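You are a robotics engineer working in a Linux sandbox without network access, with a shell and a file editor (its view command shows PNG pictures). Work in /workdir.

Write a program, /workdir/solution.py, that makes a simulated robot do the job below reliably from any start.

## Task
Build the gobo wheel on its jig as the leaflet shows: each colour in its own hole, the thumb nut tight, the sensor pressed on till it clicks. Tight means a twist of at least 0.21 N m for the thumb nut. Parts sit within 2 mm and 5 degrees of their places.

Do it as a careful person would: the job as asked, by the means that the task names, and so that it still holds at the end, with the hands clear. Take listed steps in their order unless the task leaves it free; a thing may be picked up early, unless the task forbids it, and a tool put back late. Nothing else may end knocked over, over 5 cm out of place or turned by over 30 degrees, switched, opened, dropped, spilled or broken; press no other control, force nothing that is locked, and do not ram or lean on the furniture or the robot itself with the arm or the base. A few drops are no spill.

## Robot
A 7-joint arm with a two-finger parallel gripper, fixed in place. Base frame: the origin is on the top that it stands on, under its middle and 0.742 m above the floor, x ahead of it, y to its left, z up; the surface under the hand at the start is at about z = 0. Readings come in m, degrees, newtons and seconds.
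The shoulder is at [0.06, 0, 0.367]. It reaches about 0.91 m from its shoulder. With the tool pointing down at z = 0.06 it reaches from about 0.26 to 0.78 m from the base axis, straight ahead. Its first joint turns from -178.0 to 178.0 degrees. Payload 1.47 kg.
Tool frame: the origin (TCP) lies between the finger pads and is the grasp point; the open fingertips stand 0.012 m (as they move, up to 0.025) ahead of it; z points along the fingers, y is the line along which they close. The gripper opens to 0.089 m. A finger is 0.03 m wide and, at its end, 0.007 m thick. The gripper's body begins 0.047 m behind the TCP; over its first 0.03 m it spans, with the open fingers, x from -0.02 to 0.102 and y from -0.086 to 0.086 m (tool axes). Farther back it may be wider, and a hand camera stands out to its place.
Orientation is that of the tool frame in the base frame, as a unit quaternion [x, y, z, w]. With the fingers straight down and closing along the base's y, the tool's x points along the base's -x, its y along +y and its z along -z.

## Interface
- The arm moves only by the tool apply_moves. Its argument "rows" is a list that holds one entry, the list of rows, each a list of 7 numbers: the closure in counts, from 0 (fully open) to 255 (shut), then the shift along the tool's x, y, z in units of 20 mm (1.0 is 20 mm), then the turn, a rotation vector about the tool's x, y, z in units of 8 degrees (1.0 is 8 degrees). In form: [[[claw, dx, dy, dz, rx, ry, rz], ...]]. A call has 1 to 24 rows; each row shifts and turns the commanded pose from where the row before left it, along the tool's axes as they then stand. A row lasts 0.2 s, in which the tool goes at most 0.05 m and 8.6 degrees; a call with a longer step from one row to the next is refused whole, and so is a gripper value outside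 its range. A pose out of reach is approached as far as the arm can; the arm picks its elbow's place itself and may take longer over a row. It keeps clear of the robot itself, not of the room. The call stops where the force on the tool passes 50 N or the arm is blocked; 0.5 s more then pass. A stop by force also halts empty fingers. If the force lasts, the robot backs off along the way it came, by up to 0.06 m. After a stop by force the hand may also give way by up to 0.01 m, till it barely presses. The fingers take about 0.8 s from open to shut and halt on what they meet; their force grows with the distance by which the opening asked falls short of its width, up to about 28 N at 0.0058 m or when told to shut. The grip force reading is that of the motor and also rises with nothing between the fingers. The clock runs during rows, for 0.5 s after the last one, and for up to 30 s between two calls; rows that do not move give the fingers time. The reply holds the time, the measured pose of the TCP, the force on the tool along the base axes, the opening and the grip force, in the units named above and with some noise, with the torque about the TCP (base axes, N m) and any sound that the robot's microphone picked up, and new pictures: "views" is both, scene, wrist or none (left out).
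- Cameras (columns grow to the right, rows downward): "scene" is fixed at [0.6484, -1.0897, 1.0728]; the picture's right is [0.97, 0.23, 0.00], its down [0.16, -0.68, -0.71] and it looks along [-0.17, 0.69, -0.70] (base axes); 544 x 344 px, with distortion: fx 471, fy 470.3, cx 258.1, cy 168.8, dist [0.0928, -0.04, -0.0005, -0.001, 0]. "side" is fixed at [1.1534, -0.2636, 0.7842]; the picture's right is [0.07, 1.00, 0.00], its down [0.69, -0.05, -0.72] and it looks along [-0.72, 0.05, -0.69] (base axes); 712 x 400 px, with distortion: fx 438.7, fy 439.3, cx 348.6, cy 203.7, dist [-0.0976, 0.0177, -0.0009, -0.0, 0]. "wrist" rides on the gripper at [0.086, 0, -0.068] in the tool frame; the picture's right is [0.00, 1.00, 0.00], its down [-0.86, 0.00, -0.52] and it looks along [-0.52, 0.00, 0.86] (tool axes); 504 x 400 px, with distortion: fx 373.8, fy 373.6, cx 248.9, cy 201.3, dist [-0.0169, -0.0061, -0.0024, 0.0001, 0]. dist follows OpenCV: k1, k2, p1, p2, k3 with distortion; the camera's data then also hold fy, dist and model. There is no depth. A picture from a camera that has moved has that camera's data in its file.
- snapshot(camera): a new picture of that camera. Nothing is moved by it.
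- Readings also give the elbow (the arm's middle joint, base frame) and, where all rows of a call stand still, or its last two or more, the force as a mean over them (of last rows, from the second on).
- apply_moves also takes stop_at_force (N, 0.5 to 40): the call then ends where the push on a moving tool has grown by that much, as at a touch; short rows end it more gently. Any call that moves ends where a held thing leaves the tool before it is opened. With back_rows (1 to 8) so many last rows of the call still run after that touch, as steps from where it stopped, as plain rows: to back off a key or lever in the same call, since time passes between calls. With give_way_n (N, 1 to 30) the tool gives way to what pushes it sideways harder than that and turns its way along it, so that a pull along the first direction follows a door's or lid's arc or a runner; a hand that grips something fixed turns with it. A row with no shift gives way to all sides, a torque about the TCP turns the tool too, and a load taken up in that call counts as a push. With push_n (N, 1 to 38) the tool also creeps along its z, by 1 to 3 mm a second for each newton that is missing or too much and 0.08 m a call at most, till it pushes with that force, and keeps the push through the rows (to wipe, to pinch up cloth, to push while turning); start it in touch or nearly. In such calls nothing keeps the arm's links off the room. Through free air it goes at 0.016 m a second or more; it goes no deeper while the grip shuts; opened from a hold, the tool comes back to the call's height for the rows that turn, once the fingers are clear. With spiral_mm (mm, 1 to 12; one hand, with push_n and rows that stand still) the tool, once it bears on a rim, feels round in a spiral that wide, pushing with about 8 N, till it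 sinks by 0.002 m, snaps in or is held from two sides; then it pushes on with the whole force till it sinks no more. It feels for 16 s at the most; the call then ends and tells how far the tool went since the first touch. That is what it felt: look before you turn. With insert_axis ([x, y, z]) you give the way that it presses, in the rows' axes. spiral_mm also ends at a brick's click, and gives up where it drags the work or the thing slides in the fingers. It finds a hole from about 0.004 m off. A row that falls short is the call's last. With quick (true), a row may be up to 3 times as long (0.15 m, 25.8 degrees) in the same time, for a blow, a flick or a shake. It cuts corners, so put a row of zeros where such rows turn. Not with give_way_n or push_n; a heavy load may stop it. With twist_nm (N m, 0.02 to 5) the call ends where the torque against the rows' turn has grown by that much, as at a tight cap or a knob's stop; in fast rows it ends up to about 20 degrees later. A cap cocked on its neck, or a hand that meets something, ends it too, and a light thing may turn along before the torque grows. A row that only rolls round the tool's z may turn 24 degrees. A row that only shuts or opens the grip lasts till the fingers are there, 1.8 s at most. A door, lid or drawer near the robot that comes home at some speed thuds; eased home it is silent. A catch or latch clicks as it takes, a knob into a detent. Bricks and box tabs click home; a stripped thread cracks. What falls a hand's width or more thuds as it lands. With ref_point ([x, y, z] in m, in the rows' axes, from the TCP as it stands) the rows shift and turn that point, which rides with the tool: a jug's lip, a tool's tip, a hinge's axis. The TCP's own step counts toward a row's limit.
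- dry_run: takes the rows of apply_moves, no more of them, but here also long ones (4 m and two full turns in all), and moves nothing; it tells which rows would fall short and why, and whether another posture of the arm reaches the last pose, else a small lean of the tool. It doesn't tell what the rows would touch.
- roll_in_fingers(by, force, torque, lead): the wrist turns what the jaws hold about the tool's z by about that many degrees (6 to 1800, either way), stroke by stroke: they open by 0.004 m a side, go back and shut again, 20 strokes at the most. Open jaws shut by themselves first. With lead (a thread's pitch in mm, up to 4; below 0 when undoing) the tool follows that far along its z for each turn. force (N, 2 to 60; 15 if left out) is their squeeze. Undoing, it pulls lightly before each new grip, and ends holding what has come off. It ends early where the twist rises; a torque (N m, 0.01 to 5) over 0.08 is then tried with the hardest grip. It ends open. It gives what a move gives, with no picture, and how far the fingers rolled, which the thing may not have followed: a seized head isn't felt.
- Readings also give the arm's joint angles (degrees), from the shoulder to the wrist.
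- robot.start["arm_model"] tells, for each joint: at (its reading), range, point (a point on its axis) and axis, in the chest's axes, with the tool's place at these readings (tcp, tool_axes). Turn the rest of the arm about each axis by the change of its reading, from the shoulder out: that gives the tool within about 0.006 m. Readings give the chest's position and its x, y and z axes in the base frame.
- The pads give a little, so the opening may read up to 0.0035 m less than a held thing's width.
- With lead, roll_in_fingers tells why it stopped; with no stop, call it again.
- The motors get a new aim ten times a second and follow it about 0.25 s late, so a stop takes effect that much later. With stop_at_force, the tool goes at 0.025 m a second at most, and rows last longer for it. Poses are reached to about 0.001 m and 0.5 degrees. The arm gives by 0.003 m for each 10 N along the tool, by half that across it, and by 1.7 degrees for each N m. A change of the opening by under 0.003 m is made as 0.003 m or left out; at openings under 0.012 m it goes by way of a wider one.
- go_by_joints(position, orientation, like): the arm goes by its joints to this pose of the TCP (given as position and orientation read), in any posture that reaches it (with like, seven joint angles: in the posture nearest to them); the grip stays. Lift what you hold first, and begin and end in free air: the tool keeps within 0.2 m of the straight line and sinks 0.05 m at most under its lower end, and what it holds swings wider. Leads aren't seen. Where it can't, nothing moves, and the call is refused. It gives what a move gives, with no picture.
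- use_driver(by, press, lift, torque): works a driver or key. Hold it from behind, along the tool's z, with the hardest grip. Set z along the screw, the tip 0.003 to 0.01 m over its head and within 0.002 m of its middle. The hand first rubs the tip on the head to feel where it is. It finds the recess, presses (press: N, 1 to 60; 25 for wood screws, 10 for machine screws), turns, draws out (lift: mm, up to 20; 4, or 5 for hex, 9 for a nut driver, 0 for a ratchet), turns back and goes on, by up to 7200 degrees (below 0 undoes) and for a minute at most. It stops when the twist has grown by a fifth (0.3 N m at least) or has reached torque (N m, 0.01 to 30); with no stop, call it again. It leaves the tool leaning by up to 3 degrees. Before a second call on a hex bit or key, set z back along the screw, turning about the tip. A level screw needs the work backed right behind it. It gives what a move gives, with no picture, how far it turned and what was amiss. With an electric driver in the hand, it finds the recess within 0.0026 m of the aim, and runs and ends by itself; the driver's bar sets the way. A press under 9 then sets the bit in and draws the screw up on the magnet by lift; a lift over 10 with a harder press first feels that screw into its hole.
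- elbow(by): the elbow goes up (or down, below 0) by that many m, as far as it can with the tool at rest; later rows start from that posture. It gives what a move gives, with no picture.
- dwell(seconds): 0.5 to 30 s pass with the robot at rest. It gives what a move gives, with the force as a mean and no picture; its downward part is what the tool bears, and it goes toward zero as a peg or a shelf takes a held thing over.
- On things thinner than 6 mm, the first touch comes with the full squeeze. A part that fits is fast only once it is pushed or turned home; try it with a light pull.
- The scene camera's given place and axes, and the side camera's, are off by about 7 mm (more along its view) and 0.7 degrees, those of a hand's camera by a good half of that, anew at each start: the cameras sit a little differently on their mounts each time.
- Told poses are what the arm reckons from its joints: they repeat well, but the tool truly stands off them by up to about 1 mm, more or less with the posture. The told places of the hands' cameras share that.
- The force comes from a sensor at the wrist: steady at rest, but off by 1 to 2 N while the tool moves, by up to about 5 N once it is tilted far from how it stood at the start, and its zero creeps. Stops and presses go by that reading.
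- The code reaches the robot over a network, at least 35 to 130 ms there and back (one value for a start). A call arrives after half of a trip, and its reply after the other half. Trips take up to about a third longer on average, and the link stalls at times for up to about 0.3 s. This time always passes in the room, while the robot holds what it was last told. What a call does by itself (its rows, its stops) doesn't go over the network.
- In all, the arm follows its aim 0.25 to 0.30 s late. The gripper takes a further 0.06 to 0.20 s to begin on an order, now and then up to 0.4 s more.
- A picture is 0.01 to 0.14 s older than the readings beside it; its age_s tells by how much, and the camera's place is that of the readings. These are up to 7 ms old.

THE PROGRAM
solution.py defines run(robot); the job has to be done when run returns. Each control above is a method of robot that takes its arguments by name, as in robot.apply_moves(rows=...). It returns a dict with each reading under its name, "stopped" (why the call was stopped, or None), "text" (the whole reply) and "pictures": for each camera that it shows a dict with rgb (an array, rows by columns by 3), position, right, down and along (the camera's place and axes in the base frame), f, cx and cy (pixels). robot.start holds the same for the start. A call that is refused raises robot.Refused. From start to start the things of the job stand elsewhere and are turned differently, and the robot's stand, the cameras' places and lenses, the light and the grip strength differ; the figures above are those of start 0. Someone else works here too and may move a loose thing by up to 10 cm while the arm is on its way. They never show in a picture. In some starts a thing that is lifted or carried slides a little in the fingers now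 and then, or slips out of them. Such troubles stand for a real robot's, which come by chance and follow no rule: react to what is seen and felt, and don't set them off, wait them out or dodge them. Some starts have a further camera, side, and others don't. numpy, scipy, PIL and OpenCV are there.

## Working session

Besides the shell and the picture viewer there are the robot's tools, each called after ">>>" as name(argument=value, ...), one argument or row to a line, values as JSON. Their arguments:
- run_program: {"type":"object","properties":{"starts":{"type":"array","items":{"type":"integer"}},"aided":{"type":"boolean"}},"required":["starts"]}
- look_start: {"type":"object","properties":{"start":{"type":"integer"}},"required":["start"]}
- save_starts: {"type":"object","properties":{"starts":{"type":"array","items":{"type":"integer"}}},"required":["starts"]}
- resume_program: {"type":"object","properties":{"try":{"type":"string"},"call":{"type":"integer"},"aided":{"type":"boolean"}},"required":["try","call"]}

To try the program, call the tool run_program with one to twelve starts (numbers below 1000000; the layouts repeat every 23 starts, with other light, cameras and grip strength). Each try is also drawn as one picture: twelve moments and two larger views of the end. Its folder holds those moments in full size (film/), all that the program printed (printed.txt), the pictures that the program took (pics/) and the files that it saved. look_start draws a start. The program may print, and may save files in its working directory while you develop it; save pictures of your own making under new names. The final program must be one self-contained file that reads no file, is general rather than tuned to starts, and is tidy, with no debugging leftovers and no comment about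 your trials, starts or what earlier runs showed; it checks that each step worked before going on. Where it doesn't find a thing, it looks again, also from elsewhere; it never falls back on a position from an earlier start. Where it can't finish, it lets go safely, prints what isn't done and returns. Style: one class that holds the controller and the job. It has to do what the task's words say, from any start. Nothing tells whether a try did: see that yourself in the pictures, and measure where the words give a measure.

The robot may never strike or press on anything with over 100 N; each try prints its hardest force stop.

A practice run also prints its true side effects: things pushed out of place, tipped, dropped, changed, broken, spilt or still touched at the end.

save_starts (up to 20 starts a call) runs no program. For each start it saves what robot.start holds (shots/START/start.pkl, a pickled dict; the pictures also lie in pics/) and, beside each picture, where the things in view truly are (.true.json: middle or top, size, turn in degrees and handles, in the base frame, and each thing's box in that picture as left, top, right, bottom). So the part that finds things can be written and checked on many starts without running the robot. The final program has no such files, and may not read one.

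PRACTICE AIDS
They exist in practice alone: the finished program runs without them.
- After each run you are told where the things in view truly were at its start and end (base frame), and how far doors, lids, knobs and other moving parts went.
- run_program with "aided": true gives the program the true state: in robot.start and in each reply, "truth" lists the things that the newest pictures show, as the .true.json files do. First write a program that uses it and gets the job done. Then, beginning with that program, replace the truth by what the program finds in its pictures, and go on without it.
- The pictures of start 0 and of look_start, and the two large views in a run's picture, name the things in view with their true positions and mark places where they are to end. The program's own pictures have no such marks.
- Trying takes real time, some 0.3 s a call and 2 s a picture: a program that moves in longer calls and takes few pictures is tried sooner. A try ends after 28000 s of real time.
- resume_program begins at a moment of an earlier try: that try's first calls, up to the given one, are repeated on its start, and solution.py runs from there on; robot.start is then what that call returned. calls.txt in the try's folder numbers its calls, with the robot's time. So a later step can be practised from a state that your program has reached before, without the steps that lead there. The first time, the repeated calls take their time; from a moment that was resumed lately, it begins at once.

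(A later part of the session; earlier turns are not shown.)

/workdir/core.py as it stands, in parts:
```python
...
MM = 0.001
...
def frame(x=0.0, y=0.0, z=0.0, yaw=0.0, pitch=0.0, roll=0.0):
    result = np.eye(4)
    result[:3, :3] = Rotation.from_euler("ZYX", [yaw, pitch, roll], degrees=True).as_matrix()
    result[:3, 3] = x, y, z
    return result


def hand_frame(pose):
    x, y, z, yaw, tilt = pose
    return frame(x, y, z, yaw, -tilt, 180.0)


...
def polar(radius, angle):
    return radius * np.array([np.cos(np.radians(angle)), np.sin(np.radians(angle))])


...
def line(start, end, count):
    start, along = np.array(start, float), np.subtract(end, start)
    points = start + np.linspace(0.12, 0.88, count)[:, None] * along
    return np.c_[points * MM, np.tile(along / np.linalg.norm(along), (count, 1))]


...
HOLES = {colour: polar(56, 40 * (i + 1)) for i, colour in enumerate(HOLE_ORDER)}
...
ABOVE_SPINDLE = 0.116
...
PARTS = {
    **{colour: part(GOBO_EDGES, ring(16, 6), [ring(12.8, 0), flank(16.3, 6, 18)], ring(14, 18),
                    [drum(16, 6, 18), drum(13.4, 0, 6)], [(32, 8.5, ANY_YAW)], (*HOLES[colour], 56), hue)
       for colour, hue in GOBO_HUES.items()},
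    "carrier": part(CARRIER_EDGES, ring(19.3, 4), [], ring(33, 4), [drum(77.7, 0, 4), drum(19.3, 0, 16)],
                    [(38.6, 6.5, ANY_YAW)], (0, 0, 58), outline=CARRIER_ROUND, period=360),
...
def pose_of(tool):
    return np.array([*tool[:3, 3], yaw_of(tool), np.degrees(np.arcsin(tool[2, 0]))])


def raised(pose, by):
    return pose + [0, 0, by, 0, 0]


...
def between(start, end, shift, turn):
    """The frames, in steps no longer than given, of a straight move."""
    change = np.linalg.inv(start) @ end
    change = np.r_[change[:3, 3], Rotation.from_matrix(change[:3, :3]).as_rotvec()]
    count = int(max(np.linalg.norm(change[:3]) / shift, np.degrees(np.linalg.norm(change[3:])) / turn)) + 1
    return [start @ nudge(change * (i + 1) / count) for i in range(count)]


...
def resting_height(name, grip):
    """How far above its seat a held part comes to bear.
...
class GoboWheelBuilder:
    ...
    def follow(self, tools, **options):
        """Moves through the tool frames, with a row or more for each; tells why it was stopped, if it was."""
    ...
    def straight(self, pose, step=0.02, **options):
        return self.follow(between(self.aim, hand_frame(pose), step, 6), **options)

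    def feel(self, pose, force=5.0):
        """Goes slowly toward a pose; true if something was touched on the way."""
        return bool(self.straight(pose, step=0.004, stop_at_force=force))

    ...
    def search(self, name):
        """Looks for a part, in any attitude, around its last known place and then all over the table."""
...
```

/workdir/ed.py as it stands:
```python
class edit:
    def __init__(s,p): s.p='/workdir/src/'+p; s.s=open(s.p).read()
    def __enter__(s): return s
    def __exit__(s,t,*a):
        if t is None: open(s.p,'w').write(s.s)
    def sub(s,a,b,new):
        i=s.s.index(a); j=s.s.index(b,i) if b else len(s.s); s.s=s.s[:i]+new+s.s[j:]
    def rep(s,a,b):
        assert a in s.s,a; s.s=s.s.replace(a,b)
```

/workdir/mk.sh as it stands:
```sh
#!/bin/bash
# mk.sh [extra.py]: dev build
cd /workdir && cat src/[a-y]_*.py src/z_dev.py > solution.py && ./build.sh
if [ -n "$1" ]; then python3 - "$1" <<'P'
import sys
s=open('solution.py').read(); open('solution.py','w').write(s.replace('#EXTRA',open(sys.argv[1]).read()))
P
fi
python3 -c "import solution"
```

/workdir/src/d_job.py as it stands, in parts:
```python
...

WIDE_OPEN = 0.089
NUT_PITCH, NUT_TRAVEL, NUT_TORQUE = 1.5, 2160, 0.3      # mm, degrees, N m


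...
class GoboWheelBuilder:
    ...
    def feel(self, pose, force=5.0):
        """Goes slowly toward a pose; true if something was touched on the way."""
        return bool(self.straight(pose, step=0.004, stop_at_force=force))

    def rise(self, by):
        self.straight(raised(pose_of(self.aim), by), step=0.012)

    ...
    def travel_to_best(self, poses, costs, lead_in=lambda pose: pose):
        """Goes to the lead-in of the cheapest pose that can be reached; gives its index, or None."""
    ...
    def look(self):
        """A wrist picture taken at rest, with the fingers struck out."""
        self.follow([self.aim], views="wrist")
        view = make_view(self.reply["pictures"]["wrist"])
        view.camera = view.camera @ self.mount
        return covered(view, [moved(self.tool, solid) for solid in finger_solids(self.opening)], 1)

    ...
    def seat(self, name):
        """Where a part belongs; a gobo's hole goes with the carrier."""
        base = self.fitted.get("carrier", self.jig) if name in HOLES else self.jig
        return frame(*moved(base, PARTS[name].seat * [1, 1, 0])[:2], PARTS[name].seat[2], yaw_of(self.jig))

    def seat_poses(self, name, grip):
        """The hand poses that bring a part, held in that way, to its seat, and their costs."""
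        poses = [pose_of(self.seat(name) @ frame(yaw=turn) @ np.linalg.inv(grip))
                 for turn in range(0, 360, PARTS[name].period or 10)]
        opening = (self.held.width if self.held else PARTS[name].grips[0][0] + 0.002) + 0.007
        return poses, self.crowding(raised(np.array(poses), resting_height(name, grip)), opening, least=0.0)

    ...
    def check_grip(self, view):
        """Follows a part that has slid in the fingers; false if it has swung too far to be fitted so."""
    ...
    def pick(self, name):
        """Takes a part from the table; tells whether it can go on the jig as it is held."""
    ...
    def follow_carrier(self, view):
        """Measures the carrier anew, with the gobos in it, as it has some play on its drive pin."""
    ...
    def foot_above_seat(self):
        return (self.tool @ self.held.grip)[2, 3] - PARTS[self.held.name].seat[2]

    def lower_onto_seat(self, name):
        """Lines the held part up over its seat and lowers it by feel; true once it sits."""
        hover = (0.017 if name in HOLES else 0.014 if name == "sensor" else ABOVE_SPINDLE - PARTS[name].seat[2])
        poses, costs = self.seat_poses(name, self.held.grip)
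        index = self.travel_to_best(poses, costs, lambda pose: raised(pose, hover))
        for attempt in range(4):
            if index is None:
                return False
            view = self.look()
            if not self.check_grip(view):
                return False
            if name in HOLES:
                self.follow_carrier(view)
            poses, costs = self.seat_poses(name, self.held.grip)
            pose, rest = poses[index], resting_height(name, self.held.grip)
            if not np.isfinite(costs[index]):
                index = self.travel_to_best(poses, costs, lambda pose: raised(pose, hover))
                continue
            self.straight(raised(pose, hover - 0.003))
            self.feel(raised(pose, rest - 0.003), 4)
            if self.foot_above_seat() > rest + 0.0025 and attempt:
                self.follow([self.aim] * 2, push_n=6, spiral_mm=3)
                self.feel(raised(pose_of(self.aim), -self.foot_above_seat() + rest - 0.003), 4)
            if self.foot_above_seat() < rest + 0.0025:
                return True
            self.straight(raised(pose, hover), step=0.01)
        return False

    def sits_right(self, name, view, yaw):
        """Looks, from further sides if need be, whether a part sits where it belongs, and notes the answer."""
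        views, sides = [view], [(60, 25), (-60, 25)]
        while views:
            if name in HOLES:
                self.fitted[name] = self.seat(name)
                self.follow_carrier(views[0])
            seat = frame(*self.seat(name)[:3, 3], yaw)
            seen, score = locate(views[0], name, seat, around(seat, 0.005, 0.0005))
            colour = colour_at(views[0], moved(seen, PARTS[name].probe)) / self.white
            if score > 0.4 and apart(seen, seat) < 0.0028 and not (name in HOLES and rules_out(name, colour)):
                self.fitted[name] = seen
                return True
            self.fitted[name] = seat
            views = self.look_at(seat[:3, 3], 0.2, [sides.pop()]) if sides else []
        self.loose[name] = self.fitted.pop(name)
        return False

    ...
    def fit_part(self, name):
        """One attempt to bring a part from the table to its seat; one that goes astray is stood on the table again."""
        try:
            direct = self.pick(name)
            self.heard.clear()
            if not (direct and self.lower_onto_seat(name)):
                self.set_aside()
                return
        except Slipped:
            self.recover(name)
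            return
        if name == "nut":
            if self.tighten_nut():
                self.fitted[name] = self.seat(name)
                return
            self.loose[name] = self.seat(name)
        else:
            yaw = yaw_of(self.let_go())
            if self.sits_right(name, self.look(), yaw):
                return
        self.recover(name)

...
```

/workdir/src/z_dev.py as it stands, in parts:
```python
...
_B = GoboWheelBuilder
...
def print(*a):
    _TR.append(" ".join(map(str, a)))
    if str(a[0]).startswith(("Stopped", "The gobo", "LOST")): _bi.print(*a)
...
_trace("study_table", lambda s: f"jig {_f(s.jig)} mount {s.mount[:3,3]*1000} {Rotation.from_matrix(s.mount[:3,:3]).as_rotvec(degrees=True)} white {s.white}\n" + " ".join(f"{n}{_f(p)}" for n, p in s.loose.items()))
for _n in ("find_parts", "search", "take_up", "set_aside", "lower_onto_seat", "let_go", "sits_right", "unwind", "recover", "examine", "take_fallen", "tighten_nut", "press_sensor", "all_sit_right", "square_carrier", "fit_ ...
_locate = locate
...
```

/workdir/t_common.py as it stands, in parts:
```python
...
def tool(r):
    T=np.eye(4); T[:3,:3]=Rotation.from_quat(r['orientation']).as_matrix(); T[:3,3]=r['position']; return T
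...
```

>>> resume_program(
  try="026_start152",
  call=85,
)

```text
start 152: the program ran to its end; ended at 173 s after 20 calls; force stops 0; side effects: gobo disc is still touched; picture: runs/028_start152/film.png
truly, at the start (base frame, m): gobo carrier middle [0.251, 0.082, 0.008], turned -28.0 degrees; red gobo middle [0.177, -0.593, 0.009], turned 121.0 degrees; white gobo middle [0.067, -0.304, 0.009], turned -60.0 degrees; green gobo middle [0.303, -0.366, 0.009], turned -128.0 degrees; orange gobo middle [0.173, -0.137, 0.01], turned -76.0 degrees; purple gobo middle [0.418, -0.377, 0.009], turned 16.0 degrees; yellow gobo middle [0.323, -0.547, 0.009], turned -71.0 degrees; blue gobo middle [0.1, -0.189, 0.009], turned 159.0 degrees; pink gobo middle [0.197, -0.297, 0.009], turned 137.0 degrees; retaining disc middle [0.437, 0.079, 0.007], turned -159.0 degrees; nylon collar middle [0.438, -0.259, 0.005], turned 38.0 degrees; thumb nut middle [0.408, -0.134, 0.007], turned -164.0 degrees; index sensor middle [0.424, -0.473, 0.011], turned -148.0 degrees; leaflet middle [0.624, -0.039, 0.133], turned -83.0 degrees
truly, at the end (base frame, m): gobo carrier middle [0.265, -0.146, 0.068], turned -87.0 degrees; red gobo middle [0.177, -0.593, 0.009], turned 121.0 degrees; white gobo middle [0.067, -0.304, 0.009], turned -60.0 degrees; green gobo middle [0.303, -0.366, 0.009], turned -128.0 degrees; orange gobo middle [0.14, -0.38, 0.009], turned 25.0 degrees; purple gobo middle [0.418, -0.377, 0.009], turned 16.0 degrees; yellow gobo middle [0.323, -0.547, 0.009], turned -71.0 degrees; blue gobo middle [0.1, -0.189, 0.009], turned 159.0 degrees; pink gobo middle [0.197, -0.297, 0.009], turned 137.0 degrees; retaining disc middle [0.437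, 0.079, 0.007], turned -159.0 degrees; nylon collar middle [0.438, -0.259, 0.005], turned 38.0 degrees; thumb nut middle [0.408, -0.134, 0.007], turned -164.0 degrees; index sensor middle [0.424, -0.473, 0.011], turned -148.0 degrees; leaflet middle [0.624, -0.039, 0.133], turned -83.0 degrees
start 144.3 (265.6 -146.6 98.1 y-3 None in row 14: the force on the tool changed by as much 
[0. 0. 0.] 145.7 (265.5 -146.5 98.1 y-3 [-0.28, -0.32, -2.06] 
[-0. -0. -1.] 147.0 (265.7 -146.7 97.4 y-3 [-2.7, -0.41, -1.65] 
[ 0. -0. -1.] 148.4 (265.8 -146.9 95.8 y-3 [-3.13, -0.17, -1.05] 
[ 0. -0. -1.] 149.8 (265.8 -146.7 94.9 y-3 [-3.77, -0.62, -0.74] 
[ 0. -0.  8.] 151.2 (265.6 -146.8 102.7 y- [-2.95, -0.86, -2.74] 
[ 1. -0. -0.] 152.6 (265.6 -146.7 102.7 y- [-5.85, -2.52, -1.89] 
[ 1.  0. -0.] 154.0 (265.6 -146.7 102.7 y- [-6.21, -2.65, -1.81] 
[-2.  0. -0.] 155.3 (265.6 -146.7 102.8 y- [-3.84, -2.92, -3.24] 
[-1. -0. -0.] 156.7 (265.5 -146.7 103.2 y- [-0.71, -0.77, -2.0] 
[-1.  0. -0.] 158.1 (264.7 -146.4 102.8 y- [0.65, -0.96, -2.18] 
[-1. -0. -0.] 159.5 (264.6 -146.4 102.7 y- [2.47, -1.29, -2.08] 
[ 2.3  0.  -0. ] 160.9 (265.5 -146.6 103.0 y- [-0.17, -0.39, -2.09] 
[ 0.  1. -0.] 162.3 (265.4 -146.3 102.7 y- [-1.99, -2.31, -1.57] 
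[-0.  1. -0.] 163.7 (265.4 -146.3 103.2 y- [-2.86, -5.7, -2.88] 
[ 0. -2. -0.] 165.1 (265.3 -146.3 102.8 y- [-0.35, -0.68, -1.99] 
[ 0. -1. -0.] 166.7 (265.4 -147.1 103.1 y- [-0.72, 0.1, -1.88] 
[-0. -1. -0.] 168.0 (265.1 -147.3 102.7 y- [0.49, 2.22, -1.99] 
[ 0. -1. -0.] 169.4 (265.0 -147.3 102.9 y- [1.43, 5.44, -3.16] 
[ 0.   2.3 -0. ] 170.8 (265.3 -147.2 103.2 y- [-0.44, 0.67, -1.96] 
feel 172.6 (264.9 -146.6 88.9 y-3 None in row 5: the force on the tool changed by as much a
```

```bash
cd /workdir && cat > x_exp4.py <<'E'
def _main(b):
    r=b.robot; P=_bi.print; b.claw=255
    p0=np.array([.2651,-.1468,.0856,-36.8,0]); H=.058
    def wig(p,R,D):
        z=b.tool[2,3]
        b.follow([hand_frame((*p[:2]+polar(R*np.sin(np.radians(k*7.5))**.5,45*k),z-D*(0.5+k/48),*p[3:])) for k in range(1,25)],stop_at_force=20)
        return '[%.1f %s%s]'%((z-b.tool[2,3])*1000,b.reply['contact_force'],' STOP' if b.reply['stopped'] else '')
    for R,D in ((.0025,.003),(.0035,.003)):
      for k,m in enumerate((1.3,1.3,1.6,1.6,2,2,2.5,2.5)):
        p=p0+[*polar(m*MM,k*100),0,0,0]
        b.straight(raised(pose_of(b.aim),p[2]+H-b.aim[2,3]),step=.01); b.straight(raised(p,H)); b.feel(p,4)
        out=[R,m,'%.1f'%(b.tool[2,3]*1000)]
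        for i in range(3):
            if b.tool[2,3]<.091: break
            out.append(wig(p,R,D)); b.feel(p,5); out.append('%.1f'%(b.tool[2,3]*1000))
        P(*out)
E
./mk.sh x_exp4.py
```

```text
(no output)
```

>>> resume_program(
  try="026_start152",
  call=85,
)

```text
start 152: the program ran to its end; ended at 495 s after 144 calls; force stops 0; side effects: gobo disc is still touched; picture: runs/029_start152/film.png
truly, at the start (base frame, m): gobo carrier middle [0.251, 0.082, 0.008], turned -28.0 degrees; red gobo middle [0.177, -0.593, 0.009], turned 121.0 degrees; white gobo middle [0.067, -0.304, 0.009], turned -60.0 degrees; green gobo middle [0.303, -0.366, 0.009], turned -128.0 degrees; orange gobo middle [0.173, -0.137, 0.01], turned -76.0 degrees; purple gobo middle [0.418, -0.377, 0.009], turned 16.0 degrees; yellow gobo middle [0.323, -0.547, 0.009], turned -71.0 degrees; blue gobo middle [0.1, -0.189, 0.009], turned 159.0 degrees; pink gobo middle [0.197, -0.297, 0.009], turned 137.0 degrees; retaining disc middle [0.437, 0.079, 0.007], turned -159.0 degrees; nylon collar middle [0.438, -0.259, 0.005], turned 38.0 degrees; thumb nut middle [0.408, -0.134, 0.007], turned -164.0 degrees; index sensor middle [0.424, -0.473, 0.011], turned -148.0 degrees; leaflet middle [0.624, -0.039, 0.133], turned -83.0 degrees
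truly, at the end (base frame, m): gobo carrier middle [0.265, -0.147, 0.075], turned -95.0 degrees; red gobo middle [0.177, -0.593, 0.009], turned 121.0 degrees; white gobo middle [0.067, -0.304, 0.009], turned -60.0 degrees; green gobo middle [0.303, -0.366, 0.009], turned -128.0 degrees; orange gobo middle [0.14, -0.38, 0.009], turned 25.0 degrees; purple gobo middle [0.418, -0.377, 0.009], turned 16.0 degrees; yellow gobo middle [0.323, -0.547, 0.009], turned -71.0 degrees; blue gobo middle [0.1, -0.189, 0.009], turned 159.0 degrees; pink gobo middle [0.197, -0.297, 0.009], turned 137.0 degrees; retaining disc middle [0.437, 0.079, 0.007], turned -159.0 degrees; nylon collar middle [0.438, -0.259, 0.005], turned 38.0 degrees; thumb nut middle [0.408, -0.134, 0.007], turned -164.0 degrees; index sensor middle [0.424, -0.473, 0.011], turned -148.0 degrees; leaflet middle [0.624, -0.039, 0.133], turned -83.0 degrees
0.0025 1.3 125.4 [4.2 [-3.7, -1.5, -1.8]] 111.0 [4.0 [-6.0, -2.4, -1.7]] 98.9 [4.0 [-6.6, -1.4, 0.2]] 89.4
0.0025 1.3 136.3 [3.1 [1.5, -3.1, -1.9]] 124.3 [3.2 [1.0, -5.5, -0.4]] 108.7 [3.7 [1.5, -3.5, -2.6]] 90.9
0.0025 1.6 136.5 [3.1 [4.8, 0.4, -0.1]] 130.7 [2.9 [10.8, 2.4, -2.1]] 125.2 [3.1 [4.0, 2.6, -1.7]] 118.9
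0.0025 1.6 137.0 [4.1 [1.1, 3.0, -0.7]] 124.7 [4.4 [0.8, 2.6, -0.7]] 112.2 [4.2 [0.5, 6.3, 0.0]] 87.3
0.0025 2 123.9 [4.3 [-4.2, -5.6, 0.0]] 108.8 [2.7 [-5.1, -8.6, 0.0]] 102.3 [3.9 [-1.9, -3.0, -0.7]] 93.8
0.0025 2 138.1 [2.7 [1.6, -2.6, 0.1]] 128.0 [2.8 [5.0, -3.0, 0.0]] 123.3 [3.2 [2.8, -3.4, -2.3]] 115.6
0.0025 2.5 138.1 [3.8 [2.5, 2.9, -0.4]] 123.5 [3.2 [5.9, 7.9, 1.0]] 113.3 [3.4 [5.1, 5.4, -1.6]] 106.4
0.0025 2.5 135.7 [4.6 [-2.5, 0.8, -1.0]] 123.4 [4.2 [-2.7, 0.4, -2.2]] 94.9 [0.2 [-7.6, -1.3, 6.3] STOP] 95.0
0.0035 1.3 133.4 [3.9 [-1.4, -2.9, -1.0]] 107.2 [3.6 [-0.9, -3.6, -2.5]] 95.7 [1.4 [-2.1, -0.4, 3.2] STOP] 94.3
0.0035 1.3 134.6 [3.5 [2.5, -6.2, -3.1]] 129.0 [3.4 [4.3, -6.3, -2.8]] 124.3 [3.8 [1.2, -3.1, -1.4]] 112.3
0.0035 1.6 137.3 [3.1 [4.4, 0.2, -0.1]] 130.8 [2.7 [10.4, 2.7, -1.2]] 126.1 [2.6 [2.7, -0.1, 1.0]] 117.1
0.0035 1.6 135.0 [3.2 [1.7, 2.6, -0.6]] 123.8 [3.9 [1.4, 2.3, -0.6]] 116.1 [3.2 [2.3, 4.9, -0.6]] 103.6
0.0035 2 95.4 [0.2 [-1.7, 0.6, 3.8] STOP] 95.2 [0.1 [-0.1, 0.1, -0.2] STOP] 95.2 [0.3 [-3.0, 0.6, 4.2] STOP] 95.1
0.0035 2 135.4 [2.7 [5.6, -5.5, -1.9]] 130.8 [3.3 [2.4, -3.5, -1.0]] 123.3 [1.8 [5.1, -5.6, -0.1]] 120.6
0.0035 2.5 136.9 [1.5 [0.3, -0.4, -1.0] STOP] 119.3 [0.5 [0.3, -0.1, -1.2] STOP] 106.2 [0.5 [0.7, 0.1, -1.5] STOP] 97.8
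0.0035 2.5 95.3 [0.6 [-0.4, 0.8, 0.0] STOP] 94.6 [-0.1 [-3.0, -3.1, 2.0] STOP] 95.0 [0.2 [-1.5, -1.1, 0.6] STOP] 94.8
```

```bash
cd /workdir && python3 - <<'E'
from ed import *
with edit('d_job.py') as e:
    e.rep('''        """Goes slowly toward a pose; true if something was touched on the way."""
        return bool(self.straight(pose, step=0.004, stop_at_force=force))
''','''        """Goes slowly toward a pose; true if something was touched, which leaves the commanded pose on that line."""
        start, stopped = self.aim, self.straight(pose, step=0.004, stop_at_force=force)
        if "on the row's line" in str(stopped):
            self.aim = min(between(start, hand_frame(pose), 0.0002, 1),
                           key=lambda each: np.linalg.norm(each[:3, 3] - self.tool[:3, 3]))
        return bool(stopped)
''')
E
cat > x_exp4.py <<'E'
def _main(b):
    r=b.robot; P=_bi.print; b.claw=255
    p0=np.array([.2651,-.1468,.0856,-36.8,0]); H=.058
    def wig(p,R,D):
        z=b.tool[2,3]
        b.follow([hand_frame((*p[:2]+polar(R*min(k/3,1,(16-k)/3),45*k),z-D*min(k/8,1),*p[3:])) for k in range(1,17)])
        b.follow([b.aim]); F=np.array(b.reply['mean force'])-tare
        return F,'[%.1f %s]'%((z-b.tool[2,3])*1000,F.round(1))
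    for R,D in ((.0015,.0025),(.002,.0025)):
      for k,m in enumerate((1,1.3,1.3,1.6,1.6,2,2,2.5)):
        p=p0+[*polar(m*MM,k*100),0,0,0]
        b.straight(raised(pose_of(b.aim),p[2]+H-b.aim[2,3]),step=.01); b.straight(raised(p,H)); b.follow([b.aim]); tare=np.array(b.reply['mean force']); b.feel(p,4)
        out=[R,m,'%.1f'%(b.tool[2,3]*1000)]
        for i in range(4):
            if b.tool[2,3]<.091: break
            F,s=wig(p,R,D); out.append(s); p[:2]+=np.clip(F[:2]/3000,-.0015,.0015); b.straight(np.r_[p[:2],b.aim[2,3],p[3:]]); b.feel(p,5); out.append('%.1f'%(b.tool[2,3]*1000))
        P(*out,((p-p0)[:2]*1000).round(1))
E
./mk.sh x_exp4.py
```

```text
(no output)
```

>>> resume_program(
  try="026_start152",
  call=85,
)

```text
start 152: the program ran to its end; ended at 491 s after 212 calls; force stops 0; side effects: gobo disc is still touched; picture: runs/030_start152/film.png
truly, at the start (base frame, m): gobo carrier middle [0.251, 0.082, 0.008], turned -28.0 degrees; red gobo middle [0.177, -0.593, 0.009], turned 121.0 degrees; white gobo middle [0.067, -0.304, 0.009], turned -60.0 degrees; green gobo middle [0.303, -0.366, 0.009], turned -128.0 degrees; orange gobo middle [0.173, -0.137, 0.01], turned -76.0 degrees; purple gobo middle [0.418, -0.377, 0.009], turned 16.0 degrees; yellow gobo middle [0.323, -0.547, 0.009], turned -71.0 degrees; blue gobo middle [0.1, -0.189, 0.009], turned 159.0 degrees; pink gobo middle [0.197, -0.297, 0.009], turned 137.0 degrees; retaining disc middle [0.437, 0.079, 0.007], turned -159.0 degrees; nylon collar middle [0.438, -0.259, 0.005], turned 38.0 degrees; thumb nut middle [0.408, -0.134, 0.007], turned -164.0 degrees; index sensor middle [0.424, -0.473, 0.011], turned -148.0 degrees; leaflet middle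 [0.624, -0.039, 0.133], turned -83.0 degrees
truly, at the end (base frame, m): gobo carrier middle [0.265, -0.147, 0.075], turned -96.0 degrees; red gobo middle [0.177, -0.593, 0.009], turned 121.0 degrees; white gobo middle [0.067, -0.304, 0.009], turned -60.0 degrees; green gobo middle [0.303, -0.366, 0.009], turned -128.0 degrees; orange gobo middle [0.14, -0.38, 0.009], turned 25.0 degrees; purple gobo middle [0.418, -0.377, 0.009], turned 16.0 degrees; yellow gobo middle [0.323, -0.547, 0.009], turned -71.0 degrees; blue gobo middle [0.1, -0.189, 0.009], turned 159.0 degrees; pink gobo middle [0.197, -0.297, 0.009], turned 137.0 degrees; retaining disc middle [0.437, 0.079, 0.007], turned -159.0 degrees; nylon collar middle [0.438, -0.259, 0.005], turned 38.0 degrees; thumb nut middle [0.408, -0.134, 0.007], turned -164.0 degrees; index sensor middle [0.424, -0.473, 0.011], turned -148.0 degrees; leaflet middle [0.624, -0.039, 0.133], turned -83.0 degrees
0.0015 1 125.5 [3.0 [-2.4  1.  -0.5]] 88.8 [0.2 0.3]
0.0015 1.3 118.8 [1.8 [ 0.1 -2.7 -0.7]] 88.2 [-0.2  0.4]
0.0015 1.3 130.1 [1.9 [ 3.   0.  -0.2]] 87.7 [-0.2 -0.4]
0.0015 1.6 124.3 [2.9 [ 0.1  3.  -0.6]] 86.8 [ 0.8 -0.4]
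0.0015 1.6 123.7 [2.7 [-2.8 -2.6  0.8]] 94.6 [2.7 [-1.6 -1.8  0.5]] 86.9 [-0.2 -0.4]
0.0015 2 135.2 [1.9 [ 2.6 -2.6  0.2]] 123.6 [2.2 [ 3.6 -0.9  0.4]] 101.0 [3.0 [ 2.4 -1.5  0.2]] 89.7 [ 1.3 -0.4]
0.0015 2 136.5 [2.3 [4.2 2.7 0.7]] 105.7 [1.9 [ 2.   2.5 -0.8]] 86.6 [1.1 0. ]
0.0015 2.5 137.8 [2.3 [-3.2  1.1  2.8]] 123.3 [2.9 [-2.6  0.7 -0.5]] 86.9 [ 0.4 -0.3]
0.002 1 123.5 [3.0 [-2.9  0.7  1.1]] 88.2 [0.  0.2]
0.002 1.3 123.5 [3.0 [-0.8 -2.5 -0.1]] 93.7 [2.0 [ 0.1 -2.5  0.4]] 86.6 [-0.5 -0.4]
0.002 1.3 123.4 [2.2 [2.9 0.  0.3]] 86.7 [-0.3 -0.4]
0.002 1.6 136.4 [2.3 [-0.4  2.6  0.2]] 123.5 [3.0 [-0.6  2.4 -0.3]] 104.2 [2.9 [-2.4  1.1  0.6]] 94.8 [1.8 [ 0.2 -2.8  0.7]] 86.4 [-0.2 -0.3]
0.002 1.6 123.9 [2.6 [-2.7 -1.2 -0.3]] 106.8 [3.0 [-3.5 -1.4 -0.8]] 93.8 [2.5 [ 0.9  0.3 -0.1]] 91.2 [1.4 [-0.2 -3.3 -0.1]] 89.9 [-0.6 -0.8]
0.002 2 134.7 [2.6 [ 2.4 -0.9 -0.1]] 95.6 [1.2 [-1.4 -1.3  9.2]] 94.6 [0.0 [-1.3 -1.4  9.4]] 95.5 [0.0 [ 2.  -0.8  4. ]] 95.7 [-1.  -0.2]
0.002 2 137.0 [2.9 [1.4 2.8 1. ]] 124.0 [3.2 [2.6 5.4 0.8]] 94.5 [0.5 [-7.8  5.2 22.1]] 93.7 [-0.1 [-3.4  1.1 12.4]] 95.1 [-2.3  2.6]
0.002 2.5 138.7 [3.2 [-5.1  1.5  4.4]] 123.1 [3.1 [-4.9  3.4  1.4]] 102.9 [2.6 [-3.6  0.6 -0.1]] 95.8 [1.2 [-2.8  1.4 10.4]] 95.1 [-2.8  1.5]
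```

```bash
cd /workdir && python3 - <<'E'
from ed import *
with edit('d_job.py') as e:
    e.sub('    def lower_onto_seat(self, name):','    def sits_right(','''    def side_force(self):
        self.follow([self.aim])
        return np.array(self.reply["mean force"][:2])

    def rub_round(self, radius):
        """Bears lightly on what the held part has met and rubs it round; true if the part has sunk."""
        pose, z = pose_of(self.aim), self.tool[2, 3]
        self.follow([hand_frame((*pose[:2] + polar(radius * min(k / 3, 1, (16 - k) / 3), 45 * k),
                                 z - 0.0025 * min(k / 8, 1), *pose[3:])) for k in range(1, 17)])
        return z - self.tool[2, 3] > 0.0014

    def lower_by_feel(self, pose, rest):
        """Lowers the held part to its resting height; where it catches, the hand yields to the push from the side."""
        free, radius = self.side_force(), 0.0015
        for _ in range(5):
            self.feel(raised(pose, rest - 0.003), 4)
            if self.foot_above_seat() < rest + 0.0025:
                return True
            if radius > 0.004:
                break
            if self.rub_round(radius):
                shift = np.r_[np.clip((self.side_force() - free) * ARM_GIVE, -0.0015, 0.0015), 0, 0, 0]
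                pose = pose + shift
                self.straight(pose_of(self.aim) + shift)
            else:
                radius += 0.001
                self.rise(0.005)
        return False

    def lower_onto_seat(self, name):
        """Lines the held part up over its seat and lowers it; true once it sits."""
        hover = 0.017 if name in HOLES else 0.014 if name == "sensor" else ABOVE_SPINDLE - PARTS[name].seat[2]
        poses, costs = self.seat_poses(name, self.held.grip)
        index = self.travel_to_best(poses, costs, lambda pose: raised(pose, hover))
        for _ in range(3):
            if index is None:
                return False
            view = self.look()
            if not self.check_grip(view):
                return False
            if name in HOLES:
                self.follow_carrier(view)
            poses, costs = self.seat_poses(name, self.held.grip)
            if not np.isfinite(costs[index]):
                index = self.travel_to_best(poses, costs, lambda pose: raised(pose, hover))
                continue
            self.straight(raised(poses[index], hover - 0.003))
            if self.lower_by_feel(poses[index], resting_height(name, self.held.grip)):
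                return True
            self.rise(hover - self.foot_above_seat())
        return False

''')
    e.rep('''WIDE_OPEN = 0.089
''','''WIDE_OPEN = 0.089
ARM_GIVE = 0.00033                                      # m for each N from the side
''')
    e.rep('''            direct = self.pick(name)
            self.heard.clear()
            if not (direct and self.lower_onto_seat(name)):
''','''            direct = self.pick(name)
            self.heard.clear()
            if not (direct and self.lower_onto_seat(name)):
''')
with edit('z_dev.py') as e:
    e.rep('"hemmed_in"): _trace','"hemmed_in", "rub_round"): _trace')
E
./mk.sh; grep -n "sensor" runs/019_start129/trace.txt | tail -12 | cut -c1-170; grep -B6 "lower_onto_seat sensor" runs/019_start129/trace.txt | cut -c1-170
```

```text
322: 662.8 note_grip sensor 0.0195 <419.8 -475.3 0.0 y-147.7 t0.0> -> True {name=sensor width=0.0195 grip=<-1.0 -0.0 37.3 y90.0 t179.7>} o20.0 cpu0.1
323: 664.0 take_up sensor [-58.7625] -> {pose=(419.8 -475.4 37.8 y-58.8 t0.0 tw-6) width=0.0195 opening=0.0355 cost=0.0978 direct=True}  cpu0.8
326: 667.6 check_grip view -> True {name=sensor width=0.0195 grip=<-1.0 -0.0 37.3 y90.0 t179.7>} o20.0 cpu0.0
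328: 671.5 check_grip view -> True {name=sensor width=0.0195 grip=<-1.0 -0.0 37.3 y90.0 t179.7>} o20.0 cpu0.0
332: 681.3 check_grip view -> True {name=sensor width=0.0195 grip=<-1.0 -0.0 37.3 y90.0 t179.7>} o20.0 cpu0.0
337: 688.6 lower_onto_seat sensor -> True  cpu0.4
339:   locate sensor [-0.8411  0.7728] 0.6 0.73
340: 691.8 sits_right sensor view -86.3326 -> True  cpu0.0
343: 703.0 press_sensor -> False  cpu0.1
346: 713.8 press_sensor -> False  cpu0.1
349: 724.8 press_sensor -> False  cpu0.1
350:Stopped: the sensor did not click. Not done: sensor.
 679.7 feel (270.0 -240.9 97.3 y4.8 t0.3 tw54) 4 -> True (270.0 -241.1 105.3 y4.7 t0.5 tw54) F[1.2, 0.3, 1.2] o20.0 foot6.0 cpu0.0
 681.3 check_grip view -> True {name=sensor width=0.0195 grip=<-1.0 -0.0 37.3 y90.0 t179.7>} o20.0 cpu0.0
 683.5 feel (272.2 -240.4 97.3 y3.7 t0.1 tw52) 4 -> True (271.8 -240.3 104.9 y3.7 t-0.0 tw52) F[0.6, 0.3, 1.1] o20.0 foot5.6 cpu0.0
   HEARD snap 687.4
   STOPPED stopped in row 2: it sank and bears again, or is held from two sides; the commanded pose is now the measured one 687.4
 688.6 feel (270.7 -240.6 97.3 y3.7 t0.7 tw52) 4 -> True (270.7 -240.6 99.0 y3.7 t0.7 tw52) F[1.6, -0.2, 1.2] o20.0 foot-0.3 cpu0.0
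 688.6 lower_onto_seat sensor -> True  cpu0.4
```

```bash
cd /workdir && cat > x_off.py <<'E'
_ng = _B.note_grip
def _ng2(self, *a):
    r = _ng(self, *a)
    if r:
        d = polar(0.0018, self.reply["time_s"] * 1234.5); self.held.grip = frame(*d) @ self.held.grip; print("   OFFSET", d * 1000)
    return r
_B.note_grip = _ng2
E
./mk.sh x_off.py; cat > ins.py <<'E'
import glob,re,sys
for f in sorted(sum([glob.glob(f'/workdir/runs/{a}_*/trace.txt') for a in sys.argv[1:]],[])):
    feels=[]; print(f[14:26],end=': ')
    for l in open(f):
        if ' take_up ' in l: feels=[]
        m=re.search(r' feel .*foot(\S+)',l)
        if m: feels.append(m.group(1))
        m=re.search(r'rub_round \S+ -> (\w)',l)
        if m: feels.append(m.group(1))
        if 'check_grip' in l and feels: feels.append('/')
        m=re.search(r'lower_onto_seat (\w+) -> (\w+)',l)
        if m and (len(feels)>1 or m.group(2)=='False'): print(m.group(1),'' if m.group(2)=='True' else 'FAILED',*feels,end=' | ')
    print()
E
```

```text
(no output)
```

>>> run_program(
  starts=[129,7,9,12],
  aided=true,
)

```text
start 129: the program ran to its end; ended at 724 s after 439 calls; force stops 0; side effects: none; picture: runs/031_start129/film.png
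truly, at the start (base frame, m): gobo carrier middle [0.251, 0.082, 0.008], turned -28.0 degrees; red gobo middle [0.177, -0.593, 0.009], turned 121.0 degrees; white gobo middle [0.067, -0.304, 0.009], turned -60.0 degrees; green gobo middle [0.303, -0.366, 0.009], turned -128.0 degrees; orange gobo middle [0.173, -0.137, 0.01], turned -76.0 degrees; purple gobo middle [0.418, -0.377, 0.009], turned 16.0 degrees; yellow gobo middle [0.323, -0.547, 0.009], turned -71.0 degrees; blue gobo middle [0.1, -0.189, 0.009], turned 159.0 degrees; pink gobo middle [0.197, -0.297, 0.009], turned 137.0 degrees; retaining disc middle [0.437, 0.079, 0.007], turned -159.0 degrees; nylon collar middle [0.438, -0.259, 0.005], turned 38.0 degrees; thumb nut middle [0.408, -0.134, 0.007], turned -164.0 degrees; index sensor middle [0.424, -0.473, 0.011], turned -148.0 degrees; leaflet middle [0.624, -0.039, 0.133], turned -83.0 degrees
truly, at the end (base frame, m): gobo carrier middle [0.265, -0.147, 0.066], turned -87.0 degrees; red gobo middle [0.304, -0.187, 0.065], turned -101.0 degrees; white gobo middle [0.321, -0.153, 0.065], turned -52.0 degrees; green gobo middle [0.312, -0.116, 0.065], turned -113.0 degrees; orange gobo middle [0.281, -0.093, 0.065], turned 21.0 degrees; purple gobo middle [0.243, -0.096, 0.065], turned 90.0 degrees; yellow gobo middle [0.215, -0.122, 0.065], turned -85.0 degrees; blue gobo middle [0.21, -0.16, 0.065], turned 175.0 degrees; pink gobo middle [0.231, -0.191, 0.065], turned 147.0 degrees; retaining disc middle [0.265, -0.146, 0.081], turned 94.0 degrees; nylon collar middle [0.265, -0.146, 0.092], turned 31.0 degrees; thumb nut middle [0.265, -0.147, 0.104], turned 163.0 degrees; index sensor middle [0.27, -0.234, 0.073], turned -87.0 degrees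; leaflet middle [0.624, -0.039, 0.133], turned -83.0 degrees
The gobo wheel is built.

start 7: the program ran to its end; ended at 791 s after 490 calls; force stops 0; side effects: none; picture: runs/031_start7/film.png
truly, at the start (base frame, m): gobo carrier middle [0.044, 0.388, 0.008], turned 144.0 degrees; red gobo middle [0.673, 0.181, 0.009], turned -1.0 degrees; white gobo middle [0.665, 0.317, 0.009], turned 12.0 degrees; green gobo middle [0.729, 0.258, 0.009], turned -81.0 degrees; orange gobo middle [0.762, 0.102, 0.009], turned -64.0 degrees; purple gobo middle [0.832, 0.144, 0.009], turned -114.0 degrees; yellow gobo middle [0.372, 0.362, 0.009], turned 16.0 degrees; blue gobo middle [0.34, 0.073, 0.009], turned -40.0 degrees; pink gobo middle [0.513, 0.259, 0.009], turned -108.0 degrees; retaining disc middle [0.254, 0.358, 0.007], turned 157.0 degrees; nylon collar middle [0.293, 0.146, 0.005], turned 105.0 degrees; thumb nut middle [0.721, 0.392, 0.007], turned -48.0 degrees; index sensor middle [0.586, 0.296, 0.011], turned 24.0 degrees
truly, at the end (base frame, m): gobo carrier middle [0.359, 0.232, 0.066], turned -6.0 degrees; red gobo middle [0.405, 0.264, 0.065], turned -40.0 degrees; white gobo middle [0.374, 0.286, 0.065], turned -33.0 degrees; green gobo middle [0.336, 0.283, 0.065], turned -62.0 degrees; orange gobo middle [0.309, 0.257, 0.065], turned -89.0 degrees; purple gobo middle [0.304, 0.219, 0.065], turned -13.0 degrees; yellow gobo middle [0.326, 0.187, 0.065], turned -61.0 degrees; blue gobo middle [0.363, 0.176, 0.065], turned -40.0 degrees; pink gobo middle [0.398, 0.192, 0.065], turned -153.0 degrees; retaining disc middle [0.36, 0.233, 0.081], turned 173.0 degrees; thumb nut middle [0.36, 0.232, 0.104], turned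 -57.0 degrees; index sensor middle [0.447, 0.223, 0.073], turned -6.0 degrees; leaflet middle [0.457, 0.59, 0.133], turned -2.0 degrees
The gobo wheel is built.

start 9: the program ran to its end; ended at 800 s after 470 calls; force stops 1, the hardest at 50 N; side effects: none; picture: runs/031_start9/film.png
truly, at the start (base frame, m): gobo carrier middle [0.653, 0.315, 0.008], turned -109.0 degrees; red gobo middle [0.295, -0.131, 0.009], turned 108.0 degrees; white gobo middle [0.159, 0.032, 0.009], turned -106.0 degrees; green gobo middle [0.374, -0.095, 0.009], turned -121.0 degrees; orange gobo middle [0.344, -0.01, 0.009], turned -15.0 degrees; purple gobo middle [0.309, 0.067, 0.009], turned 26.0 degrees; yellow gobo middle [0.37, 0.29, 0.009], turned -133.0 degrees; blue gobo middle [0.548, 0.054, 0.009], turned 153.0 degrees; pink gobo middle [0.477, -0.001, 0.009], turned -124.0 degrees; retaining disc middle [0.77, 0.147, 0.007], turned 114.0 degrees; nylon collar middle [0.555, -0.087, 0.005], turned 75.0 degrees; thumb nut middle [0.243, -0.173, 0.007], turned 104.0 degrees; index sensor middle [0.629, -0.048, 0.011], turned 47.0 degrees; leaflet middle [0.683, -0.216, 0.133], turned -144.0 degrees
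truly, at the end (base frame, m): gobo carrier middle [0.519, 0.159, 0.066], turned -138.0 degrees; red gobo middle [0.512, 0.104, 0.065], turned 140.0 degrees; white gobo middle [0.549, 0.112, 0.065], turned -52.0 degrees; green gobo middle [0.572, 0.143, 0.065], turned -14.0 degrees; orange gobo middle [0.571, 0.18, 0.065], turned 14.0 degrees; purple gobo middle [0.545, 0.209, 0.065], turned -22.0 degrees; yellow gobo middle [0.507, 0.214, 0.065], turned -151.0 degrees; blue gobo middle [0.474, 0.194, 0.065], turned -76.0 degrees; pink gobo middle [0.463, 0.157, 0.065], turned -177.0 degrees; retaining disc middle [0.519, 0.159, 0.081], turned 162.0 degrees; nylon collar middle [0.519, 0.16, 0.092], turned 108.0 degrees; thumb nut middle [0.519, 0.159, 0.104], turned 126.0 degrees; index sensor middle [0.455, 0.1, 0.073], turned -137.0 degrees; leaflet middle [0.683, -0.216, 0.133], turned -144.0 degrees
LOST pink 268.2 [0.4767, 0.0105, 0.1301]
The gobo wheel is built.

start 12: the program ran to its end; ended at 1164 s after 649 calls; force stops 0; side effects: none; picture: runs/031_start12/film.png
truly, at the start (base frame, m): gobo carrier middle [0.337, 0.055, 0.008], turned -39.0 degrees; red gobo middle [0.517, -0.276, 0.009], turned -25.0 degrees; white gobo middle [0.756, -0.215, 0.009], turned -142.0 degrees; green gobo middle [0.66, -0.21, 0.009], turned -85.0 degrees; orange gobo middle [0.528, 0.108, 0.009], turned -133.0 degrees; purple gobo middle [0.759, -0.307, 0.009], turned 165.0 degrees; yellow gobo middle [0.591, -0.331, 0.009], turned 169.0 degrees; blue gobo middle [0.722, -0.37, 0.009], turned -148.0 degrees; pink gobo middle [0.66, -0.438, 0.009], turned 26.0 degrees; retaining disc middle [0.432, 0.243, 0.007], turned -64.0 degrees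; nylon collar middle [0.683, 0.062, 0.005], turned -121.0 degrees; thumb nut middle [0.642, -0.05, 0.007], turned 104.0 degrees; index sensor middle [0.664, -0.346, 0.011], turned -28.0 degrees
truly, at the end (base frame, m): gobo carrier middle [0.47, -0.086, 0.066], turned -41.0 degrees; red gobo middle [0.526, -0.087, 0.065], turned 104.0 degrees; white gobo middle [0.513, -0.051, 0.065], turned -162.0 degrees; green gobo middle [0.481, -0.031, 0.065], turned -63.0 degrees; orange gobo middle [0.443, -0.038, 0.065], turned 175.0 degrees; purple gobo middle [0.418, -0.066, 0.065], turned -116.0 degrees; yellow gobo middle [0.417, -0.105, 0.065], turned 138.0 degrees; blue gobo middle [0.442, -0.134, 0.065], turned -143.0 degrees; pink gobo middle [0.48, -0.141, 0.065], turned -9.0 degrees; retaining disc middle [0.47, -0.087, 0.081], turned -100.0 degrees; nylon collar middle [0.47, -0.086, 0.092], turned -110.0 degrees; thumb nut middle [0.47, -0.087, 0.104], turned 41.0 degrees; index sensor middle [0.536, -0.144, 0.073], turned -41.0 degrees
LOST carrier 95.2 [0.4716, -0.0839, 0.1483]
LOST carrier 241.6 [0.484, -0.0314, 0.1597]
LOST carrier 311.5 [0.4432, -0.1023, 0.1611]
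LOST collar 854.3 [0.564, -0.0378, 0.1257]
The gobo wheel is built.
```

```bash
cd /workdir && python3 ins.py 031
```

```text
031_start12/: carrier  37.1 T -0.2 | purple  3.6 T 0.1 | disc  21.2 T 0.2 | nut  11.9 T 10.3 | sensor  8.2 F 8.2 T 6.1 T 1.3 | 
031_start129: carrier  49.4 T 29.5 T 0.2 | orange  2.5 T 0.4 | white  5.0 T -0.7 | collar  20.6 T 8.2 T -0.0 | sensor  6.4 T 1.3 | 
031_start7/t: orange  3.6 T 0.1 | disc  33.6 T 21.1 T 18.6 T 0.2 | collar  20.3 T 8.1 T 0.9 | sensor  7.5 F 7.6 T 6.0 T 1.3 | 
031_start9/t: carrier  37.6 T 0.2 | disc  27.6 T 21.3 T 19.2 T 0.1 | collar  20.5 T 7.3 T -0.4 | nut  11.8 F 11.6 F 11.4 | sensor  6.3 F 6.0 T 1.2 | 
```

```bash
cd /workdir && grep -B8 -A5 "passed its limit" runs/031_start9/trace.txt | cut -c1-200; grep -h -B1 -A1 HEARD runs/031*/trace.txt runs/026*/trace.txt | cut -c1-140
```

```text
 563.1 feel (242.8 -172.7 29.0 y320.0 t0.0 tw3) -> False (243.0 -172.8 28.7 y-40.1 t-0.1 tw3) F[0.4, 0.4, 0.3] o45.6 cpu0.0
   locate nut [-0.1672 -0.0776] 0.0 0.80
 565.2 note_grip nut 0.0292 <242.8 -172.7 0.0 y0.0 t0.0> -> True {name=nut width=0.0292 grip=<-0.2 0.2 28.7 y-40.1 t179.9>} o29.6 cpu0.1
   OFFSET [0.9163 1.5493]
 566.6 take_up nut [320.0000] -> {pose=(242.6 -173.0 29.0 y320.0 t0.0 tw3) width=0.0292 opening=0.0452 cost=0.0018 direct=True}  cpu0.7
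   WAY 4 0.145
 571.5 travel (518.0 160.6 144.7 y12.1 t-0.1 tw-7) (518.0 160.6 125.7 y12.1 t-0.1 tw-7) -> True q[-7, 22, 27, 125, -17, 37, 20] cpu0.4
 572.3 check_grip view -> True {name=nut width=0.0292 grip=<0.7 1.7 28.7 y-40.1 t179.9>} o29.2 cpu0.0
   STOPPED stopped in row 3: the force on the tool passed its limit at 50 N (the readings are from after the stop); the commanded pose is now the measured one 575.2
 575.2 feel (518.0 160.6 131.7 y12.1 t-0.1 tw-7) 4 -> True (519.0 159.4 137.5 y12.5 t-0.1 tw-7) F[0.5, 2.8, 0.2] o29.6 foot11.8 cpu0.0
 579.0 rub_round 0.0015 -> False  cpu0.0
 581.0 feel (518.0 160.6 131.7 y12.1 t-0.1 tw-7) 4 -> True (519.0 158.9 137.3 y12.2 t-0.2 tw-7) F[0.0, 1.0, 1.1] o29.6 foot11.6 cpu0.0
 584.9 rub_round 0.0025 -> False  cpu0.0
 586.9 feel (518.0 160.6 131.7 y12.1 t-0.1 tw-7) 4 -> True (518.4 159.1 137.1 y12.1 t-0.1 tw-7) F[0.4, 0.5, 0.3] o29.6 foot11.4 cpu0.0
   WAY 4 0.144
   HEARD thud 854.3
   STOPPED stopped in row 7: the held thing left the tool; the commanded pose is now the measured one 854.3
--
1154.9 feel (540.3 -147.5 105.5 y-39.2 t0.0 tw-22) 4 -> True (540.9 -147.8 109.5 y-39.4 t0.1 tw-22) F[-0.3, -0.3, 0.3] o0.0 cpu0.0
   HEARD snap 1156.7
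1157.9 press_sensor -> None  cpu0.1
--
 713.2 feel (270.5 -240.0 105.5 y3.4 t0.0 tw52) 4 -> True (270.7 -240.0 109.9 y3.3 t0.1 tw52) F[1.1, 0.5, 2.4] o0.0 cpu0.0
   HEARD snap 716.8
 718.0 press_sensor -> None  cpu0.1
--
 780.1 feel (451.9 222.2 105.5 y83.7 t0.0 tw54) 4 -> True (452.7 221.9 109.9 y83.8 t0.1 tw54) F[0.5, -0.3, 0.9] o0.0 cpu0.0
   HEARD snap 783.7
 784.9 press_sensor -> None  cpu0.1
--
 786.5 feel (451.0 95.1 105.5 y131.4 t0.0 tw118) 4 -> True (451.7 95.3 109.8 y131.3 t0.0 tw118) F[0.4, 0.9, 1.2] o0.0 cpu0.0
   HEARD snap 790.2
 791.5 press_sensor -> None  cpu0.1
--
 584.7 feel (282.4 325.4 105.5 y88.3 t0.0 tw33) 4 -> True (283.5 326.2 110.1 y88.2 t0.1 tw33) F[-0.5, 0.4, 0.8] o0.0 cpu0.0
   HEARD snap 588.3
 589.5 press_sensor -> None  cpu0.1
--
 683.9 feel (269.6 -240.6 105.5 y5.5 t0.0 tw54) 4 -> True (269.2 -240.8 109.6 y5.5 t0.0 tw55) F[-0.3, -0.5, 1.6] o0.0 cpu0.0
   HEARD snap 685.7
 686.9 press_sensor -> None  cpu0.1
```

```bash
cd /workdir && ./mk.sh && rm -rf src_bak5 && cp -r src src_bak5
```

```text
(no output)
```

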